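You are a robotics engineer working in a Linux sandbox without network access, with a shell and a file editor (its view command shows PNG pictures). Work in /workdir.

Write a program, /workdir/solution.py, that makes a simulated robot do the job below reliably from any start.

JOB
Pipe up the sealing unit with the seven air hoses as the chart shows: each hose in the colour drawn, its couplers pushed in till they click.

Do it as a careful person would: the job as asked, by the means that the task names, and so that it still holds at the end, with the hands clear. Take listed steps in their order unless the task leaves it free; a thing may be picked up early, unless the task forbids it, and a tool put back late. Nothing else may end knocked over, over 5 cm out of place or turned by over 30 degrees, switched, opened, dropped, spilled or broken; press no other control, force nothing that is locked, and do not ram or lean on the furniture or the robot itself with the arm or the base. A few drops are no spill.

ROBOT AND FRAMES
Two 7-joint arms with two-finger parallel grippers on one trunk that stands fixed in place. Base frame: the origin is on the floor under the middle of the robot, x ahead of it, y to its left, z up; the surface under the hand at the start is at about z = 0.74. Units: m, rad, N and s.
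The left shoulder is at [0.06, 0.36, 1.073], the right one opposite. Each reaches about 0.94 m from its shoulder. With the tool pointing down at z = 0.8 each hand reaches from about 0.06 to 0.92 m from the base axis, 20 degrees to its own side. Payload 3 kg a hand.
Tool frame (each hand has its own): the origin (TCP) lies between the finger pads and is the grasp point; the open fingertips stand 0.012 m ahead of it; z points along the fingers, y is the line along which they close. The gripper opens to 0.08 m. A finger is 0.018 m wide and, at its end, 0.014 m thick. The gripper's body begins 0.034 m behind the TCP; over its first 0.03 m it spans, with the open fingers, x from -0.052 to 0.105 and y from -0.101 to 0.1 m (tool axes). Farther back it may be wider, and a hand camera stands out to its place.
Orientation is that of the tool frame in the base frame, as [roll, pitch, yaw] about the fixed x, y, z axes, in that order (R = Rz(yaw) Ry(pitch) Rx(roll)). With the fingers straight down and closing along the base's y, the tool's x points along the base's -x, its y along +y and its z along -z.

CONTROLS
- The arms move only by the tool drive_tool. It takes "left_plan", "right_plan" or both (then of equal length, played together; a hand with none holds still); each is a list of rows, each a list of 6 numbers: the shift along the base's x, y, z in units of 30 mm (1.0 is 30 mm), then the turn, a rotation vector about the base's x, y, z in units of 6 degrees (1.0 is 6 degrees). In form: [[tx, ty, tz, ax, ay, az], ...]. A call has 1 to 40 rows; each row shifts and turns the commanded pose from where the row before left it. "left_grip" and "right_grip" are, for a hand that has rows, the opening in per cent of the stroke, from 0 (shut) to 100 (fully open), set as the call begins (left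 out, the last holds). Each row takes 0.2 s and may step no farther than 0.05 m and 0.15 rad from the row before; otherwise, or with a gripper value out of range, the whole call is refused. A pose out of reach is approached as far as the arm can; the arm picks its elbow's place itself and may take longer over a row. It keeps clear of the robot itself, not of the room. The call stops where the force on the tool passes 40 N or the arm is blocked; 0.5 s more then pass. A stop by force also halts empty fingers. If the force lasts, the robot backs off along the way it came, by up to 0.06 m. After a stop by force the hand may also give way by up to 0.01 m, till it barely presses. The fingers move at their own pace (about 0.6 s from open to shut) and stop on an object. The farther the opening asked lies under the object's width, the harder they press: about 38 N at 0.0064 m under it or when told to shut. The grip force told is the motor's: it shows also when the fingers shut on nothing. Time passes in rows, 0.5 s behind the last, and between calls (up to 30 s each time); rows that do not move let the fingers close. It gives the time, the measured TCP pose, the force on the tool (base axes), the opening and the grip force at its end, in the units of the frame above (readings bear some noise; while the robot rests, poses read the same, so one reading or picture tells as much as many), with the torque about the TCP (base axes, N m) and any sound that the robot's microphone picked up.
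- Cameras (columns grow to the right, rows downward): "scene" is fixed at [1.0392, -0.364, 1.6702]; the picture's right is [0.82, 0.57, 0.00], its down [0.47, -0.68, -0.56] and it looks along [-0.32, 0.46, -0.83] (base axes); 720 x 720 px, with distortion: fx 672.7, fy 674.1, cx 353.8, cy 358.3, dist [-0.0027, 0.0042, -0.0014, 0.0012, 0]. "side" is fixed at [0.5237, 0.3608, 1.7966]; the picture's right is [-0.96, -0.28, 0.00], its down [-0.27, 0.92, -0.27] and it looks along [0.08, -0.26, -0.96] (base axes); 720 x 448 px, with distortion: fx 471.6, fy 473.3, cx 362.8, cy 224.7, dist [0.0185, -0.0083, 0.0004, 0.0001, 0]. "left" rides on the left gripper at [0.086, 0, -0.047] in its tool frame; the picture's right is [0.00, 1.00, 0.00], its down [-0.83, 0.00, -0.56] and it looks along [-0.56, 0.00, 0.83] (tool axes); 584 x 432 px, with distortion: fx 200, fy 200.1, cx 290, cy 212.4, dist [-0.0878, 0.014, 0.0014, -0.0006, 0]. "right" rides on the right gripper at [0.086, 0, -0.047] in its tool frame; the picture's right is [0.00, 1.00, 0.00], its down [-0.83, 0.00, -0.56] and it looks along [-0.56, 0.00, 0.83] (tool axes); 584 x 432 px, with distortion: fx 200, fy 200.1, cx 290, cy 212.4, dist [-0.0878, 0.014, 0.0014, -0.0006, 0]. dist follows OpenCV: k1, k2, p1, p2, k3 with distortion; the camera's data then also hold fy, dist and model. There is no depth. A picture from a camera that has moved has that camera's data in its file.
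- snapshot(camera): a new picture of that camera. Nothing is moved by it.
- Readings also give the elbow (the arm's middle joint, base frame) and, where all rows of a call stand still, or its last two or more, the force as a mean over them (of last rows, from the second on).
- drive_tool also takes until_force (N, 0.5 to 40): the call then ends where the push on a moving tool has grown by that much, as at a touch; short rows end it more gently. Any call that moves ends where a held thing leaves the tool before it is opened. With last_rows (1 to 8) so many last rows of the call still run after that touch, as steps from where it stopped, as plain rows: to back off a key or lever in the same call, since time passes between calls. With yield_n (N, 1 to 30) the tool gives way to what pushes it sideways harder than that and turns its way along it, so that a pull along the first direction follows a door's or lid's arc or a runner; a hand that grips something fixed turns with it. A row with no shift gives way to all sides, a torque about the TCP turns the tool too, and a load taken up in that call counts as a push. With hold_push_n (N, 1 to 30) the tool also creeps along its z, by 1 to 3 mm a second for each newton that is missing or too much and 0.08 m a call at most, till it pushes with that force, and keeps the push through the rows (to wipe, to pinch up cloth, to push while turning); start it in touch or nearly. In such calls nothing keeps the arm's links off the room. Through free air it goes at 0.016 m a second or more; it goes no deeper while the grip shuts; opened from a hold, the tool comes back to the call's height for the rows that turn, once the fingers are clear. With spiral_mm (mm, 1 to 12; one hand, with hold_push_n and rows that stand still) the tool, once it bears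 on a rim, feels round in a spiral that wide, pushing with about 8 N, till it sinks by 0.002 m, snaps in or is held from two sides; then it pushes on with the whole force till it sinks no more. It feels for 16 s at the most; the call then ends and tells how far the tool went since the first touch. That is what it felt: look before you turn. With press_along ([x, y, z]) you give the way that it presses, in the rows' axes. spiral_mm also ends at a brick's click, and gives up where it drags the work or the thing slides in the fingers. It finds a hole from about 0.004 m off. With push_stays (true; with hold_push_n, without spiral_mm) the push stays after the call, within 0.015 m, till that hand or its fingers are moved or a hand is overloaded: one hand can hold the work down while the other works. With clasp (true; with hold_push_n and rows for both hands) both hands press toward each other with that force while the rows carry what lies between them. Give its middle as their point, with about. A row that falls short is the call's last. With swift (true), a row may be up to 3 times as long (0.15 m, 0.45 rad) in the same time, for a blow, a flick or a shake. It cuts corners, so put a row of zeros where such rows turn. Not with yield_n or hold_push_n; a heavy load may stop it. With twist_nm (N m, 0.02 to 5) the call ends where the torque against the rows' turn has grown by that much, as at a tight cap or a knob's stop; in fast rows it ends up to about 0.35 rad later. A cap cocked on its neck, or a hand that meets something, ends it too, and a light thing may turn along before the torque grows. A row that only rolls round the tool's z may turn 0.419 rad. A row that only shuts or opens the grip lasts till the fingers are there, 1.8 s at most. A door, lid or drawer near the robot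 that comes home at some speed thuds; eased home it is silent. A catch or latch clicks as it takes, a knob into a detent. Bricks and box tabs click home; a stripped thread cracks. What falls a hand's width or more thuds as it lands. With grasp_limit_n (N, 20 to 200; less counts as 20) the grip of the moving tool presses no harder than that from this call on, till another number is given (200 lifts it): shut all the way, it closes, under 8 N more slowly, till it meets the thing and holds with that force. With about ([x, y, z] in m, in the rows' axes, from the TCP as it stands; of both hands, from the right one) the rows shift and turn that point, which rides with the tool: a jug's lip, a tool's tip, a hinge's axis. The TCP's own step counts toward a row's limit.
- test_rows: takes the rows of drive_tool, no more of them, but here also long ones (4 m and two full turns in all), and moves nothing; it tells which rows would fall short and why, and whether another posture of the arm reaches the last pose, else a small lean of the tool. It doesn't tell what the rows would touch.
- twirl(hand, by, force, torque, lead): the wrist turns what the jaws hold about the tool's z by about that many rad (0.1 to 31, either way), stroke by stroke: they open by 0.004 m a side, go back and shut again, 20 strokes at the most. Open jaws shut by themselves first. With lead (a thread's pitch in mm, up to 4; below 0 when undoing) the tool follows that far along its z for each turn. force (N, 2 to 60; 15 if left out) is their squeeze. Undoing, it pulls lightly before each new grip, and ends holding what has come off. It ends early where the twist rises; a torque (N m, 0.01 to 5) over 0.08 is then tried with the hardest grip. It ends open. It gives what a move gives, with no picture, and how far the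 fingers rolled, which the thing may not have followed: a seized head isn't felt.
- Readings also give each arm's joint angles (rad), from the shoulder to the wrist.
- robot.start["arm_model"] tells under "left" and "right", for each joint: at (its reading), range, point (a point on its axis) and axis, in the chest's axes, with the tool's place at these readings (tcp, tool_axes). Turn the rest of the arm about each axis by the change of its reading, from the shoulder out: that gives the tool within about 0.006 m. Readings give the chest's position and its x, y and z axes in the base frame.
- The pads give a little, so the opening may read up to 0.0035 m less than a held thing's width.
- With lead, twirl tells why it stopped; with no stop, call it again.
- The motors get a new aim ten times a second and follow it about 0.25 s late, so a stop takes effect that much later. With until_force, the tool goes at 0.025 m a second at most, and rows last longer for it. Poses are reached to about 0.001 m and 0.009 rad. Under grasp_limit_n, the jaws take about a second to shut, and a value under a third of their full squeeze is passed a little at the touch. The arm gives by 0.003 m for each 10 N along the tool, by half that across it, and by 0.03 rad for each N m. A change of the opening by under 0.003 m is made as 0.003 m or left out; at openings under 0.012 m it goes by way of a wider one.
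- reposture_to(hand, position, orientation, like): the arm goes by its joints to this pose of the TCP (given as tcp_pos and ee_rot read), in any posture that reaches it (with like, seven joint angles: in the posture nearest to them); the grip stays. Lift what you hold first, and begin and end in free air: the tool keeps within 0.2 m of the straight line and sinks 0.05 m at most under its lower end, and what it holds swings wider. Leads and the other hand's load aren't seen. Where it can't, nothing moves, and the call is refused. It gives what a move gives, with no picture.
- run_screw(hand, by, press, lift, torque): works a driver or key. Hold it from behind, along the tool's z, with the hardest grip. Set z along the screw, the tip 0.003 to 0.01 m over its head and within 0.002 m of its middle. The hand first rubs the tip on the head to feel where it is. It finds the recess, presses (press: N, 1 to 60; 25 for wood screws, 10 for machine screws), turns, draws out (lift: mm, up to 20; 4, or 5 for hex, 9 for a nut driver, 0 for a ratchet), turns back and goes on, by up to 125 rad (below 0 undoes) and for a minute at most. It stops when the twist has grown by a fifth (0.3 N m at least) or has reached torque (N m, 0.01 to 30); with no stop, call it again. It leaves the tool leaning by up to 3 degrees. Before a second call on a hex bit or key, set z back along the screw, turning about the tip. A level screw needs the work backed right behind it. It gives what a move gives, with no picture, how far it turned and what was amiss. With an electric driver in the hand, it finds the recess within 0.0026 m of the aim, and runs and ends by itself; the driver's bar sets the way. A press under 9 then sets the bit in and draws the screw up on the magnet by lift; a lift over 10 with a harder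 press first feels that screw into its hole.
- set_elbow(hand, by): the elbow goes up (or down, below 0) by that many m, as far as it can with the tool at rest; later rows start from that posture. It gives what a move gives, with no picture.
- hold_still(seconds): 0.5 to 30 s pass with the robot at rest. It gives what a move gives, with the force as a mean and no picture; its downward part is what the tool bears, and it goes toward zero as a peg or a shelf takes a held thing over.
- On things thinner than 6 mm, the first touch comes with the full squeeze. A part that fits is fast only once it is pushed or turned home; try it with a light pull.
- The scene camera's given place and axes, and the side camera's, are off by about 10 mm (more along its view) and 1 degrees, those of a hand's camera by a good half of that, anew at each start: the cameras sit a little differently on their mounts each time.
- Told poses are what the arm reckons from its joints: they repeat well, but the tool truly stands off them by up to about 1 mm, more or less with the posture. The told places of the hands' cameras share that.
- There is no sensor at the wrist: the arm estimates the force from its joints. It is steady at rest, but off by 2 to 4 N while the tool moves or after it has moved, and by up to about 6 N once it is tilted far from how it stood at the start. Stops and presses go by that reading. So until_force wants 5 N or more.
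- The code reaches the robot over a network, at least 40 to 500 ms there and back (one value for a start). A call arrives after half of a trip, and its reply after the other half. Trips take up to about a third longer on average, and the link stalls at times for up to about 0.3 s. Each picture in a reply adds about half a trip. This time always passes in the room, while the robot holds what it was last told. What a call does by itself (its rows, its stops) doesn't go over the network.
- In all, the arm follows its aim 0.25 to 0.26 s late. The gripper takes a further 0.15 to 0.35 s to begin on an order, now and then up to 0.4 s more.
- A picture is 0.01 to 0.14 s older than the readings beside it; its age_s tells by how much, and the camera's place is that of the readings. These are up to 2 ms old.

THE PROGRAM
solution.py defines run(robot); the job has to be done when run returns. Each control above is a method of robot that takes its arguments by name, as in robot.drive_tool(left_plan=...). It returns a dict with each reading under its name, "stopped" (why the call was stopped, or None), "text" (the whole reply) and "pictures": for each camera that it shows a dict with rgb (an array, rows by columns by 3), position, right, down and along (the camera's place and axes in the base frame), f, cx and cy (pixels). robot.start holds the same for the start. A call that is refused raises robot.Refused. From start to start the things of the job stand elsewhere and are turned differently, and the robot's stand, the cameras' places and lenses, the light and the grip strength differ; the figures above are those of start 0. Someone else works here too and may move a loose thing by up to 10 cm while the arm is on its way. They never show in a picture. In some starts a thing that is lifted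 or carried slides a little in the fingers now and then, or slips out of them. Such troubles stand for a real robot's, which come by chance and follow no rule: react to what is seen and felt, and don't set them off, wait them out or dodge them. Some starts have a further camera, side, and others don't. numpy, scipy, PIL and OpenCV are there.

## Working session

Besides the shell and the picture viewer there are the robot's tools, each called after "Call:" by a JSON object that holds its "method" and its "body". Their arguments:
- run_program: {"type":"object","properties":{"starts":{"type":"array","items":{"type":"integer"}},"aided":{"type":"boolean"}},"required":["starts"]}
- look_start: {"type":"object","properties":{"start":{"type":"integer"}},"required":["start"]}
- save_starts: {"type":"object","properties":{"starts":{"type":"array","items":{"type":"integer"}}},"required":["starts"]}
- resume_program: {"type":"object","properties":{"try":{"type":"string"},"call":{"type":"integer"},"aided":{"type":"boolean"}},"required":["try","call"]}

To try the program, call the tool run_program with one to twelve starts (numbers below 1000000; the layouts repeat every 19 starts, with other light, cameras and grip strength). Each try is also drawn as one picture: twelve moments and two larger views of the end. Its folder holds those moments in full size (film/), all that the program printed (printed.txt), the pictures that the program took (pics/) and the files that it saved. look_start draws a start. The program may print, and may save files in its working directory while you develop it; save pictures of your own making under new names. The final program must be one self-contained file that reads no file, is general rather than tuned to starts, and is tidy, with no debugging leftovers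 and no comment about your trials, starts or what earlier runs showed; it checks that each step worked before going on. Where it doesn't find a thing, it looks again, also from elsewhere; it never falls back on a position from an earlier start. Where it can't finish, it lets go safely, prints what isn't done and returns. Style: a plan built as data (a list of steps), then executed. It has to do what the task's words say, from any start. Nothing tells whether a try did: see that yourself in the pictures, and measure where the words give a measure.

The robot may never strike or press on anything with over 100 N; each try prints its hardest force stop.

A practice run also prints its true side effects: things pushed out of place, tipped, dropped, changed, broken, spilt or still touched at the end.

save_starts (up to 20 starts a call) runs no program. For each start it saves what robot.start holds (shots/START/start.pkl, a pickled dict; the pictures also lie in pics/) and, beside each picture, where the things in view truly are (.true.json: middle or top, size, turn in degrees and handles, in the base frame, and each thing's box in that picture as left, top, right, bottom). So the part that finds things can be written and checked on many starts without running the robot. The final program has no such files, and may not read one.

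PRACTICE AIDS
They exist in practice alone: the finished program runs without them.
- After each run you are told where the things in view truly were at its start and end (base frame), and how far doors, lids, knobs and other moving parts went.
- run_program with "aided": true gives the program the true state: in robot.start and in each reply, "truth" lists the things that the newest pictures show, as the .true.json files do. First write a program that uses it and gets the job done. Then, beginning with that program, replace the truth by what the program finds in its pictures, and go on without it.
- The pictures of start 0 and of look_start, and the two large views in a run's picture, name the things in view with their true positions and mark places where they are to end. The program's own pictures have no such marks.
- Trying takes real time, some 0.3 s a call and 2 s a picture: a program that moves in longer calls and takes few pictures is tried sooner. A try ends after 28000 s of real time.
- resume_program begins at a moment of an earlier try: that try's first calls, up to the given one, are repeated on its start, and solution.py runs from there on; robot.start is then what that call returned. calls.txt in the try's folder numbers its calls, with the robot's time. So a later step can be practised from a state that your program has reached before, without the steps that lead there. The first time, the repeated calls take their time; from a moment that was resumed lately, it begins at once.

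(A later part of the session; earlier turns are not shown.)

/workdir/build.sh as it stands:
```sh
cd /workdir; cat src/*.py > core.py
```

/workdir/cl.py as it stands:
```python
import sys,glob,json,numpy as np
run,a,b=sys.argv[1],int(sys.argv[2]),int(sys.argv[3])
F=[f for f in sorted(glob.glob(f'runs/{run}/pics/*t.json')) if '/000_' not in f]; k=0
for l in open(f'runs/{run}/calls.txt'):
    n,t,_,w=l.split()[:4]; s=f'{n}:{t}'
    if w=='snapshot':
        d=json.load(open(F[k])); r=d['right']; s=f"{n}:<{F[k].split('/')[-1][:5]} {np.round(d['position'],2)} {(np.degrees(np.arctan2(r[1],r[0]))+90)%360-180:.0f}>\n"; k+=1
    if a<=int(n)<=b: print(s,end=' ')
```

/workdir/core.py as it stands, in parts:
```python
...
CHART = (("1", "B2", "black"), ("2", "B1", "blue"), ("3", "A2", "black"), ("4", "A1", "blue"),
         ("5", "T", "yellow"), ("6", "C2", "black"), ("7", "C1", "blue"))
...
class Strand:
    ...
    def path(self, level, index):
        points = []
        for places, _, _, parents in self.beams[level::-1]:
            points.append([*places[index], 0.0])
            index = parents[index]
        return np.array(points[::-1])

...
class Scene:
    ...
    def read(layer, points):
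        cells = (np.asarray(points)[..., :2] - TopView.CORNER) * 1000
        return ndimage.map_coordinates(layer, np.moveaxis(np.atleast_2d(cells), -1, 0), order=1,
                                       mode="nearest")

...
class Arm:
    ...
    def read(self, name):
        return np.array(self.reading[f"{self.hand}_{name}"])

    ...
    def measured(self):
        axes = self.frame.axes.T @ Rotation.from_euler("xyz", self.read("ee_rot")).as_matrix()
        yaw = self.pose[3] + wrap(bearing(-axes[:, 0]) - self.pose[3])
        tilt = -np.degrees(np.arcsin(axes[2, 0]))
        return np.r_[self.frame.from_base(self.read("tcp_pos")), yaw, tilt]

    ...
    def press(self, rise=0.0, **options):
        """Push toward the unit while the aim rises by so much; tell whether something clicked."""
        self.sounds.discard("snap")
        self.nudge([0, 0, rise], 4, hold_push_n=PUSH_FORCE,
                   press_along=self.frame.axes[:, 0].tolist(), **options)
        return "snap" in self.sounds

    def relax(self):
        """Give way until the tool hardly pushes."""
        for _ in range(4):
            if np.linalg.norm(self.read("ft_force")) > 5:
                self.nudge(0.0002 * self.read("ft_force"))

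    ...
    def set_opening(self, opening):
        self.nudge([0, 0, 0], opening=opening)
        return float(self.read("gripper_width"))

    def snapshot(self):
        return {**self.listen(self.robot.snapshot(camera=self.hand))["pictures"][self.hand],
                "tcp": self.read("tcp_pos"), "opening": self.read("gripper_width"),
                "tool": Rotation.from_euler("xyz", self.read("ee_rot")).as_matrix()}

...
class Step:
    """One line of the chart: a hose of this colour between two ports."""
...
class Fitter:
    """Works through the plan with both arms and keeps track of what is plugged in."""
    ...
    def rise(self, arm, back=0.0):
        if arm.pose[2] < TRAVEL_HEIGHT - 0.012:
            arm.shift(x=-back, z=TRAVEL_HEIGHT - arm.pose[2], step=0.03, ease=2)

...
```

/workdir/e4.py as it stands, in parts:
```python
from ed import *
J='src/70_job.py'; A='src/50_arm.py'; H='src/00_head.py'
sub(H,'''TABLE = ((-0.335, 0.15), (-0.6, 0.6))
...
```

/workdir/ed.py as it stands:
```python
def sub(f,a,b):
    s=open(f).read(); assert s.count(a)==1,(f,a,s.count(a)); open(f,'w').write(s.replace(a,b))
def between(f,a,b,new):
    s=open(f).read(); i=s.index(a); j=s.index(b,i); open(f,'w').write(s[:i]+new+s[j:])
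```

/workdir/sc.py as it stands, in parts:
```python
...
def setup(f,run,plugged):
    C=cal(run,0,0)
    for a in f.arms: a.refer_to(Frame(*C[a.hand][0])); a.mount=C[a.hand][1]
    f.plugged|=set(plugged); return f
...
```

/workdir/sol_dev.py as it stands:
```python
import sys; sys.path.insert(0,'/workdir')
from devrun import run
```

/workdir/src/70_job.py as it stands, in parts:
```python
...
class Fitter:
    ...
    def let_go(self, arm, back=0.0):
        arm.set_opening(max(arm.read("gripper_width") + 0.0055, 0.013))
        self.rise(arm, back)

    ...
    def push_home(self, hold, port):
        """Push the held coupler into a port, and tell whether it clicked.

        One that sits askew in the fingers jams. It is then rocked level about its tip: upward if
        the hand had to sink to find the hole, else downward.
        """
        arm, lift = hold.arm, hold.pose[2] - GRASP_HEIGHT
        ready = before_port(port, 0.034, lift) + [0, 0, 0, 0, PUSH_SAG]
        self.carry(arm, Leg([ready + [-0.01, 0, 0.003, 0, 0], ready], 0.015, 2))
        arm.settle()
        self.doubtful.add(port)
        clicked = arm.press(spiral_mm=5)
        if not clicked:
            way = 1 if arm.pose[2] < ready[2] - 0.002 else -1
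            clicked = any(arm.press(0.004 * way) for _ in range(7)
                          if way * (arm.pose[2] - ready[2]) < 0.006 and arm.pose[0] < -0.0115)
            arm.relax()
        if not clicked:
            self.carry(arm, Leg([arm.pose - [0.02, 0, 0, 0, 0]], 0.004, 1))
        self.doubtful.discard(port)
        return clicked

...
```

```bash
cd /workdir && python3 cl.py 034_start143 25 60; echo; cat ins.py; grep -h "heard: snap" runs/033*/out.txt | sed -E 's/.*\] +\. . [0-9]+ \[ *([-0-9.]+).*heard/\1/' | cut -c1-260 | sort -n | awk 'NR<6||NR%12==0'
```

```text
25:79.0 26:80.6 27:<033_l [0.55 0.33 1.02] 0>
 28:95.9 29:<036_l [0.57 0.18 0.89] -60>
 30:100.8 31:103.4 32:104.6 33:107.5 34:111.9 35:115.3 36:118.6 37:123.2 38:124.8 39:129.3 40:130.5 41:131.9 42:133.7 43:<054_l [0.55 0.04 1.02] 0>
 44:143.1 45:144.8 46:<058_l [0.51 0.04 0.89] -114>
 47:150.1 48:152.7 49:153.8 50:158.8 51:160.4 52:171.4 53:173.0 54:174.4 55:176.5 56:178.2 57:<071_l [0.55 0.33 1.02] -0>
 58:180.7 59:<074_l [ 0.55 -0.    1.02] -0>
 60:184.0 
import sys,re,glob,numpy as np
np.set_printoptions(precision=1,suppress=True,linewidth=200)
R=[]
for f in sorted(sum((glob.glob(f'runs/{a}_*/out.txt') for a in sys.argv[1:]),[])):
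    prev=None;g=None
    for l in open(f):
        m=re.search(r'c(\d+)\]\s+\. (\w) (\d+) \[(.*?)\] err \[(.*?)\] F \[(.*?)\] w (\S+) (\S+)',l)
        if not m: continue
        p=np.array(m[4].split(),float)
        if m[3]=='1' and p[2]<0.025 and float(m[8])>10: g=p
        t=re.search(r'touch: \[(.*?)\]',l)
        if t: R.append([prev[2]*1e3-42-(g[2]*1e3-7),pe[1],prev[4]-g[4],*np.array(eval(t[1]))*1e3,(p[2]-prev[2])*1e3,p[4]-prev[4],p[0]*1e3,'snap' in l,int(f.split('start')[1].split('/')[0]),int(m[1])])
        prev=p; pe=np.array(m[5].split(),float)
R=np.array(R); print('aimz aimy dtilt wx wy wz dzfinal dtiltfinal xfinal snap start call'); print(len(R),np.median(R,0),'\n',R.std(0))
print(R[(np.abs(R[:,5]-.4)>.7)|(R[:,9]==0)|(np.abs(R[:,4])>.8)])
-0.0187: snap | stopped in row 4 (right hand): it sank and bears again, or is held from two sides; the commanded pose is now the measured one
-0.0184: snap | stopped in row 4 (right hand): it sank and bears again, or is held from two sides; the commanded pose is now the measured one
-0.0181: snap | stopped in row 4 (right hand): it sank and bears again, or is held from two sides; the commanded pose is now the measured one
-0.0179: snap | stopped in row 4 (right hand): it sank and bears again, or is held from two sides; the commanded pose is now the measured one
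-0.0178: snap | stopped in row 4 (right hand): it sank and bears again, or is held from two sides; the commanded pose is now the measured one
-0.0173: snap | stopped in row 4 (left hand): it sank and bears again, or is held from two sides; the commanded pose is now the measured one
-0.017: snap | stopped in row 4 (right hand): it sank and bears again, or is held from two sides; the commanded pose is now the measured one
-0.0166: snap | stopped in row 4 (left hand): it sank and bears again, or is held from two sides; the commanded pose is now the measured one
-0.0163: snap | stopped in row 4 (right hand): it sank and bears again, or is held from two sides; the commanded pose is now the measured one
-0.0161: snap | stopped in row 4 (right hand): it sank and bears again, or is held from two sides; the commanded pose is now the measured one
-0.0158: snap | stopped in row 4 (left hand): it sank and bears again, or is held from two sides; the commanded pose is now the measured one
-0.0155: snap | stopped in row 4 (right hand): it sank and bears again, or is held from two sides; the commanded pose is now the measured one
-0.0151: snap | stopped in row 4 (left hand): it sank and bears again, or is held from two sides; the commanded pose is now the measured one
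-0.0142: snap | stopped in row 4 (right hand): it sank and bears again, or is held from two sides; the commanded pose is now the measured one
```

```bash
cd /workdir && cat > solution.py <<'E'
import sys; sys.path.insert(0,'/workdir')
from sc import *
def run(robot):
    f=setup(Fitter(robot,[Step((a,b),c) for a,b,c in CHART]),'034_start143',['B2'])
    a=f.arms[0]
    def T(tag):
        t=[(x['centre'],x['yaw'],x['tilt']) for x in robot.snapshot(camera='left')['truth'] if 'coupler' in x['name'] and abs(x['centre'][1]-.09)<.01]
        print(tag,a.measured()*[1e3,1e3,1e3,1,1],a.read('ft_force'),f.sounds,t)
    T('ready'); a.press(spiral_mm=5); T('spiral'); print([l for l in a.reading['text'].split('\n') if 'touch' in l or 'stopped' in l])
    a.press(); T('again'); a.relax(); T('relaxed')
    a.press(); T('again'); a.relax(); T('relaxed')
    a.set_opening(0.019); T('open'); a.set_opening(0); T('shut'); a.press(); T('again'); a.relax(); a.set_opening(0.019); T('open')
E
```

```text
(no output)
```

Call:
{"method": "resume_program", "body": {"try": "034_start143", "call": 51, "aided": true}}

```text
start 143: the program ran to its end; ended at 180 s after 25 calls; force stops 0; side effects: none; picture: runs/040_start143/film.png
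truly, at the start (base frame, m): black air hose middle [0.446, 0.367, 0.742]; black coupler middle [0.477, 0.244, 0.747], turned -156.0 degrees; black coupler middle [0.518, 0.263, 0.747], turned -156.0 degrees; blue air hose middle [0.524, -0.322, 0.744]; blue coupler middle [0.468, -0.209, 0.747], turned 36.0 degrees; blue coupler middle [0.509, -0.196, 0.747], turned 10.0 degrees; black air hose middle [0.569, 0.247, 0.744]; black coupler middle [0.602, 0.124, 0.747], turned -158.0 degrees; black coupler middle [0.644, 0.144, 0.747], turned -157.0 degrees; blue air hose middle [0.554, 0.361, 0.743]; blue coupler middle [0.577, 0.237, 0.747], turned 33.0 degrees; blue coupler middle [0.619, 0.254, 0.747], turned -176.0 degrees; yellow air hose middle [0.549, -0.1, 0.743]; yellow coupler middle [0.604, 0.013, 0.747], turned 134.0 degrees; yellow coupler middle [0.642, -0.011, 0.747], turned 138.0 degrees; black air hose middle [0.56, -0.209, 0.743]
truly, at the end (base frame, m): black air hose middle [0.446, 0.367, 0.742]; black coupler middle [0.477, 0.244, 0.747], turned -156.0 degrees; black coupler middle [0.518, 0.263, 0.747], turned -156.0 degrees; blue air hose middle [0.524, -0.322, 0.744]; blue coupler middle [0.468, -0.209, 0.747], turned 36.0 degrees; blue coupler middle [0.509, -0.196, 0.747], turned 10.0 degrees; black air hose middle [0.63, 0.126, 0.764]; black coupler middle [0.748, 0.145, 0.782], turned -95.0 degrees; black coupler middle [0.748, 0.09, 0.782], turned 90.0 degrees; blue air hose middle [0.553, 0.361, 0.743]; blue coupler middle [0.574, 0.234, 0.747], turned 170.0 degrees; blue coupler middle [0.619, 0.254, 0.747], turned -177.0 degrees; yellow air hose middle [0.549, -0.1, 0.743]; yellow coupler middle [0.604, 0.013, 0.747], turned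 134.0 degrees; yellow coupler middle [0.642, -0.011, 0.747], turned 138.0 degrees; black air hose middle [0.56, -0.209, 0.743]
ready [-34.256  89.479  49.756  -0.123  12.032] [-0.2  0.6  0.3] set() [([0.73, 0.09, 0.782], 88.0, 92)]
spiral [-15.956  89.851  49.556   0.231   9.912] [-2.2 -0.7  0.2] {'heard', 'snap'} [([0.748, 0.09, 0.782], 90.0, 90)]
['the left tool went since the first touch: [0.0075, -0.0002, 0.0009]', 'stopped in row 4 (left hand): it sank and bears again, or is held from two sides; the commanded pose is now the measured one']
again [-15.756  89.75   49.556   0.117   9.511] [-24.2   3.3   7.8] {'heard'} [([0.748, 0.09, 0.782], 90.0, 90)]
relaxed [-15.856  89.85   49.456   0.002   9.912] [-4.  -1.3 -1. ] {'heard'} [([0.748, 0.09, 0.782], 90.0, 90)]
again [-15.756  89.75   49.556   0.002   9.397] [-27.8   3.4   5.8] {'heard'} [([0.748, 0.09, 0.782], 90.0, 90)]
relaxed [-15.856  89.85   49.456   0.059   9.912] [-1.9 -1.7 -2.4] {'heard'} [([0.748, 0.09, 0.782], 90.0, 90)]
open [-15.656  89.75   50.756   0.059   9.912] [-0.2 -1.2 -0.3] {'heard'} [([0.748, 0.09, 0.782], 90.0, 90)]
shut [-15.556  89.75   50.856   0.059   9.912] [ 0.  -1.2  0. ] {'heard'} [([0.748, 0.09, 0.782], 90.0, 90)]
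again [-15.456  89.65   50.956   0.002   9.282] [-26.8   4.    7.6] {'heard'} [([0.748, 0.09, 0.782], 90.0, 90)]
open [-15.356  89.75   51.956   0.002   9.798] [ 0.2 -0.3 -0.1] {'heard'} [([0.748, 0.09, 0.782], 90.0, 90)]
```

```bash
cd /workdir && python3 cl.py 034_start143 60 100
```

```text
60:184.0 61:185.8 62:<077_r [ 0.55 -0.33  1.02] 0>
 63:196.5 64:199.5 65:<081_l [0.59 0.32 0.89] -69>
 66:203.5 67:206.0 68:207.2 69:210.6 70:214.9 71:217.9 72:221.3 73:226.0 74:227.6 75:228.4 76:238.1 77:239.3 78:240.6 79:242.8 80:<099_l [0.55 0.26 1.02] 0>
 81:249.2 82:<101_l [0.55 0.3  0.89] 88>
 83:251.9 84:254.5 85:255.6 86:260.0 87:261.6 88:266.3 89:267.6 90:269.0 91:271.0 92:<113_l [0.55 0.33 1.02] 0>
 93:273.4 94:<115_l [ 0.55 -0.    1.03] 0>
 95:276.7 96:278.5 97:<118_r [ 0.55 -0.33  1.02] 0>
 98:287.9 99:290.7 100:<122_l [0.49 0.32 0.89] -66>
 
```

```bash
cd /workdir && cat > solution.py <<'E'
import sys; sys.path.insert(0,'/workdir')
from sc import *
def run(robot):
    f=setup(Fitter(robot,[Step((a,b),c) for a,b,c in CHART]),'034_start143',['B2'])
    a=f.arms[0]
    def T(tag):
        t=[(x['centre'],x['yaw'],x['tilt']) for x in robot.snapshot(camera='left')['truth'] if 'coupler' in x['name'] and abs(x['centre'][1]-.075)<.02 and x['centre'][0]>.7]
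        print(tag,(a.measured()*[1e3,1e3,1e3,1,1]).round(1),a.read('ft_force'),a.read('gripper_width'),t)
    T('ready'); a.press(spiral_mm=5); T('spiral')
    a.set_opening(0.0165); T('open')
    a.set_opening(0.0196); T('open')
    f.rise(a,0.015); T('risen')
E
```

```text
(no output)
```

Call:
{"method": "resume_program", "body": {"try": "034_start143", "call": 75, "aided": true}}

```text
start 143: the program ran to its end; ended at 237 s after 9 calls; force stops 0; side effects: none; picture: runs/041_start143/film.png
truly, at the start (base frame, m): black air hose middle [0.446, 0.367, 0.742]; black coupler middle [0.477, 0.244, 0.747], turned -156.0 degrees; black coupler middle [0.518, 0.263, 0.747], turned -156.0 degrees; blue air hose middle [0.524, -0.322, 0.744]; blue coupler middle [0.468, -0.209, 0.747], turned 36.0 degrees; blue coupler middle [0.509, -0.196, 0.747], turned 10.0 degrees; black air hose middle [0.569, 0.247, 0.744]; black coupler middle [0.602, 0.124, 0.747], turned -158.0 degrees; black coupler middle [0.644, 0.144, 0.747], turned -157.0 degrees; blue air hose middle [0.554, 0.361, 0.743]; blue coupler middle [0.577, 0.237, 0.747], turned 33.0 degrees; blue coupler middle [0.619, 0.254, 0.747], turned -176.0 degrees; yellow air hose middle [0.549, -0.1, 0.743]; yellow coupler middle [0.604, 0.013, 0.747], turned 134.0 degrees; yellow coupler middle [0.642, -0.011, 0.747], turned 138.0 degrees; black air hose middle [0.56, -0.209, 0.743]
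truly, at the end (base frame, m): black air hose middle [0.446, 0.367, 0.742]; black coupler middle [0.477, 0.244, 0.747], turned -156.0 degrees; black coupler middle [0.518, 0.263, 0.747], turned -156.0 degrees; blue air hose middle [0.524, -0.322, 0.744]; blue coupler middle [0.468, -0.209, 0.747], turned 36.0 degrees; blue coupler middle [0.509, -0.196, 0.747], turned 10.0 degrees; black air hose middle [0.629, 0.126, 0.764]; black coupler middle [0.748, 0.145, 0.782], turned -94.0 degrees; black coupler middle [0.746, 0.091, 0.782], turned 87.0 degrees; blue air hose middle [0.595, 0.178, 0.76]; blue coupler middle [0.748, 0.06, 0.782], turned 101.0 degrees; yellow air hose middle [0.549, -0.1, 0.743]; yellow coupler middle [0.604, 0.013, 0.747], turned 134.0 degrees; yellow coupler middle [0.642, -0.011, 0.747], turned 138.0 degrees; black air hose middle [0.56, -0.209, 0.743]; black coupler middle [0.606, -0.091, 0.747], turned -23.0 degrees
ready [-33.9  59.7  49.6   0.2  12.8] [-1.4 -1.4  0.6] 0.0127 [([0.746, 0.09, 0.782], 92.0, 91), ([0.73, 0.06, 0.782], 150.0, 93)]
spiral [-16.   59.8  49.6   0.3  10.1] [-2.7  0.8 -0.3] 0.0127 [([0.746, 0.09, 0.782], 92.0, 91), ([0.748, 0.06, 0.782], 101.0, 90)]
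open [-14.9  60.   48.9   0.3  10.1] [-1.1 -0.2 -0.6] 0.0167 [([0.746, 0.091, 0.782], 88.0, 91), ([0.748, 0.06, 0.782], 101.0, 90)]
open [-15.7  59.5  48.6   0.3  10.1] [-1.8 -2.9  1. ] 0.0194 [([0.746, 0.091, 0.782], 87.0, 91), ([0.748, 0.06, 0.782], 101.0, 90)]
risen [-30.6  59.7 125.2   0.4  10.2] [ 0.9  1.2 -1.4] 0.0197 [([0.746, 0.091, 0.782], 87.0, 89), ([0.748, 0.06, 0.782], 101.0, 90)]
```

```bash
cd /workdir && cat > solution.py <<'E'
import sys; sys.path.insert(0,'/workdir')
from sc import *
def run(robot):
    f=setup(Fitter(robot,[Step((a,b),c) for a,b,c in CHART]),'034_start143',['B2'])
    a=f.arms[0]
    def T(tag):
        t=[(x['centre'],x['yaw'],x['tilt']) for x in robot.snapshot(camera='left')['truth'] if 'coupler' in x['name'] and x['centre'][0]>.7]
        print(tag,(a.measured()*[1e3,1e3,1e3,1,1]).round(1),a.read('ft_force'),a.read('gripper_width'),t)
    print([l for l in a.reading['text'].split('\n') if 'touch' in l or 'stopped' in l or 'heard' in l])
    T('spiral')
    a.set_opening(0.0185); T('open')
    f.rise(a,0.015); T('risen'); robot.hold_still(seconds=30); T('later')
E
```

```text
(no output)
```

Call:
{"method": "resume_program", "body": {"try": "034_start143", "call": 52, "aided": true}}

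```text
start 143: the program ran to its end; ended at 205 s after 7 calls; force stops 0; side effects: none; picture: runs/042_start143/film.png
truly, at the start (base frame, m): black air hose middle [0.446, 0.367, 0.742]; black coupler middle [0.477, 0.244, 0.747], turned -156.0 degrees; black coupler middle [0.518, 0.263, 0.747], turned -156.0 degrees; blue air hose middle [0.524, -0.322, 0.744]; blue coupler middle [0.468, -0.209, 0.747], turned 36.0 degrees; blue coupler middle [0.509, -0.196, 0.747], turned 10.0 degrees; black air hose middle [0.569, 0.247, 0.744]; black coupler middle [0.602, 0.124, 0.747], turned -158.0 degrees; black coupler middle [0.644, 0.144, 0.747], turned -157.0 degrees; blue air hose middle [0.554, 0.361, 0.743]; blue coupler middle [0.577, 0.237, 0.747], turned 33.0 degrees; blue coupler middle [0.619, 0.254, 0.747], turned -176.0 degrees; yellow air hose middle [0.549, -0.1, 0.743]; yellow coupler middle [0.604, 0.013, 0.747], turned 134.0 degrees; yellow coupler middle [0.642, -0.011, 0.747], turned 138.0 degrees; black air hose middle [0.56, -0.209, 0.743]
truly, at the end (base frame, m): black air hose middle [0.446, 0.367, 0.742]; black coupler middle [0.477, 0.244, 0.747], turned -156.0 degrees; black coupler middle [0.518, 0.263, 0.747], turned -156.0 degrees; blue air hose middle [0.524, -0.322, 0.744]; blue coupler middle [0.468, -0.209, 0.747], turned 36.0 degrees; blue coupler middle [0.509, -0.196, 0.747], turned 10.0 degrees; black air hose middle [0.63, 0.124, 0.764]; black coupler middle [0.748, 0.145, 0.782], turned -95.0 degrees; black coupler middle [0.746, 0.09, 0.782], turned 92.0 degrees; blue air hose middle [0.553, 0.361, 0.743]; blue coupler middle [0.574, 0.234, 0.747], turned 170.0 degrees; blue coupler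 middle [0.619, 0.254, 0.747], turned -177.0 degrees; yellow air hose middle [0.549, -0.1, 0.743]; yellow coupler middle [0.604, 0.013, 0.747], turned 134.0 degrees; yellow coupler middle [0.642, -0.011, 0.747], turned 138.0 degrees; black air hose middle [0.56, -0.209, 0.743]
['the left tool went since the first touch: [0.0058, -0.0011, 0.0007]', 'heard: snap', 'stopped in row 4 (left hand): it sank and bears again, or is held from two sides; the commanded pose is now the measured one']
spiral [-17.5  89.   49.3   2.3  10.6] [ 6.3 -1.1 -1.9] 0.013 [([0.748, 0.145, 0.782], -95.0, 91), ([0.746, 0.09, 0.782], 92.0, 91)]
open [-17.4  89.   49.4   2.3  10.6] [-0.9 -0.1  0.6] 0.019 [([0.748, 0.145, 0.782], -95.0, 91), ([0.746, 0.09, 0.782], 92.0, 91)]
risen [-35.   89.3 124.7   2.3  10.4] [-0.8 -1.  -0.3] 0.019 [([0.748, 0.145, 0.782], -95.0, 91), ([0.746, 0.09, 0.782], 92.0, 91)]
later [-35.   89.3 124.7   2.3  10.4] [-0.8 -1.  -0.3] 0.019 [([0.748, 0.145, 0.782], -95.0, 91), ([0.746, 0.09, 0.782], 92.0, 91)]
```

```bash
cd /workdir && python3 - <<'E'
from ed import *
sub('src/70_job.py','''            arm.relax()
        if not clicked:
''','''        if clicked:
            arm.press()  # the click can come just short of the seat
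        arm.relax()
        if not clicked:
''')
sub('src/70_job.py','+ 0.0055, 0.013','+ 0.0045, 0.013')
E
sh build.sh; sed -i "s/    a.set_opening(0.0185); T('open')/    a.press(); T('again'); a.relax(); T('relax'); a.set_opening(0.0175); T('open')/; s/; robot.hold_still.*//" solution.py
```

```text
(no output)
```

Call:
{"method": "resume_program", "body": {"try": "034_start143", "call": 52, "aided": true}}

```text
start 143: the program ran to its end; ended at 177 s after 10 calls; force stops 0; side effects: none; picture: runs/043_start143/film.png
truly, at the start (base frame, m): black air hose middle [0.446, 0.367, 0.742]; black coupler middle [0.477, 0.244, 0.747], turned -156.0 degrees; black coupler middle [0.518, 0.263, 0.747], turned -156.0 degrees; blue air hose middle [0.524, -0.322, 0.744]; blue coupler middle [0.468, -0.209, 0.747], turned 36.0 degrees; blue coupler middle [0.509, -0.196, 0.747], turned 10.0 degrees; black air hose middle [0.569, 0.247, 0.744]; black coupler middle [0.602, 0.124, 0.747], turned -158.0 degrees; black coupler middle [0.644, 0.144, 0.747], turned -157.0 degrees; blue air hose middle [0.554, 0.361, 0.743]; blue coupler middle [0.577, 0.237, 0.747], turned 33.0 degrees; blue coupler middle [0.619, 0.254, 0.747], turned -176.0 degrees; yellow air hose middle [0.549, -0.1, 0.743]; yellow coupler middle [0.604, 0.013, 0.747], turned 134.0 degrees; yellow coupler middle [0.642, -0.011, 0.747], turned 138.0 degrees; black air hose middle [0.56, -0.209, 0.743]
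truly, at the end (base frame, m): black air hose middle [0.446, 0.367, 0.742]; black coupler middle [0.477, 0.244, 0.747], turned -156.0 degrees; black coupler middle [0.518, 0.263, 0.747], turned -156.0 degrees; blue air hose middle [0.524, -0.322, 0.744]; blue coupler middle [0.468, -0.209, 0.747], turned 36.0 degrees; blue coupler middle [0.509, -0.196, 0.747], turned 10.0 degrees; black air hose middle [0.63, 0.124, 0.764]; black coupler middle [0.748, 0.145, 0.782], turned -95.0 degrees; black coupler middle [0.748, 0.09, 0.782], turned 92.0 degrees; blue air hose middle [0.553, 0.361, 0.743]; blue coupler middle [0.574, 0.234, 0.747], turned 170.0 degrees; blue coupler middle [0.619, 0.254, 0.747], turned -177.0 degrees; yellow air hose middle [0.549, -0.1, 0.743]; yellow coupler middle [0.604, 0.013, 0.747], turned 134.0 degrees; yellow coupler middle [0.642, -0.011, 0.747], turned 138.0 degrees; black air hose middle [0.56, -0.209, 0.743]
['the left tool went since the first touch: [0.0058, -0.0011, 0.0007]', 'heard: snap', 'stopped in row 4 (left hand): it sank and bears again, or is held from two sides; the commanded pose is now the measured one']
spiral [-17.5  89.   49.3   2.3  10.6] [ 6.3 -1.1 -1.9] 0.013 [([0.748, 0.145, 0.782], -95.0, 91), ([0.746, 0.09, 0.782], 92.0, 91)]
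again [-16.   89.   49.5   2.2   9.8] [-26.    5.    7.2] 0.013 [([0.748, 0.145, 0.782], -95.0, 91), ([0.748, 0.09, 0.782], 92.0, 90)]
relax [-16.1  89.1  49.4   2.1  10.3] [-3.4 -1.  -1.2] 0.013 [([0.748, 0.145, 0.782], -95.0, 91), ([0.748, 0.09, 0.782], 92.0, 90)]
open [-15.2  89.6  50.4   2.1  10.3] [ 0.  -1.   0.7] 0.018 [([0.748, 0.145, 0.782], -95.0, 91), ([0.748, 0.09, 0.782], 92.0, 90)]
risen [-30.4  90.2 124.7   2.   10.3] [ 0.3 -0.1 -0.3] 0.018 [([0.748, 0.145, 0.782], -95.0, 91), ([0.748, 0.09, 0.782], 92.0, 90)]
```

```bash
cd /workdir && sh build.sh && cp sol_dev.py solution.py && awk 'length>100' core.py | head; ls ABORT 2>/dev/null
```

```text
(no output)
```

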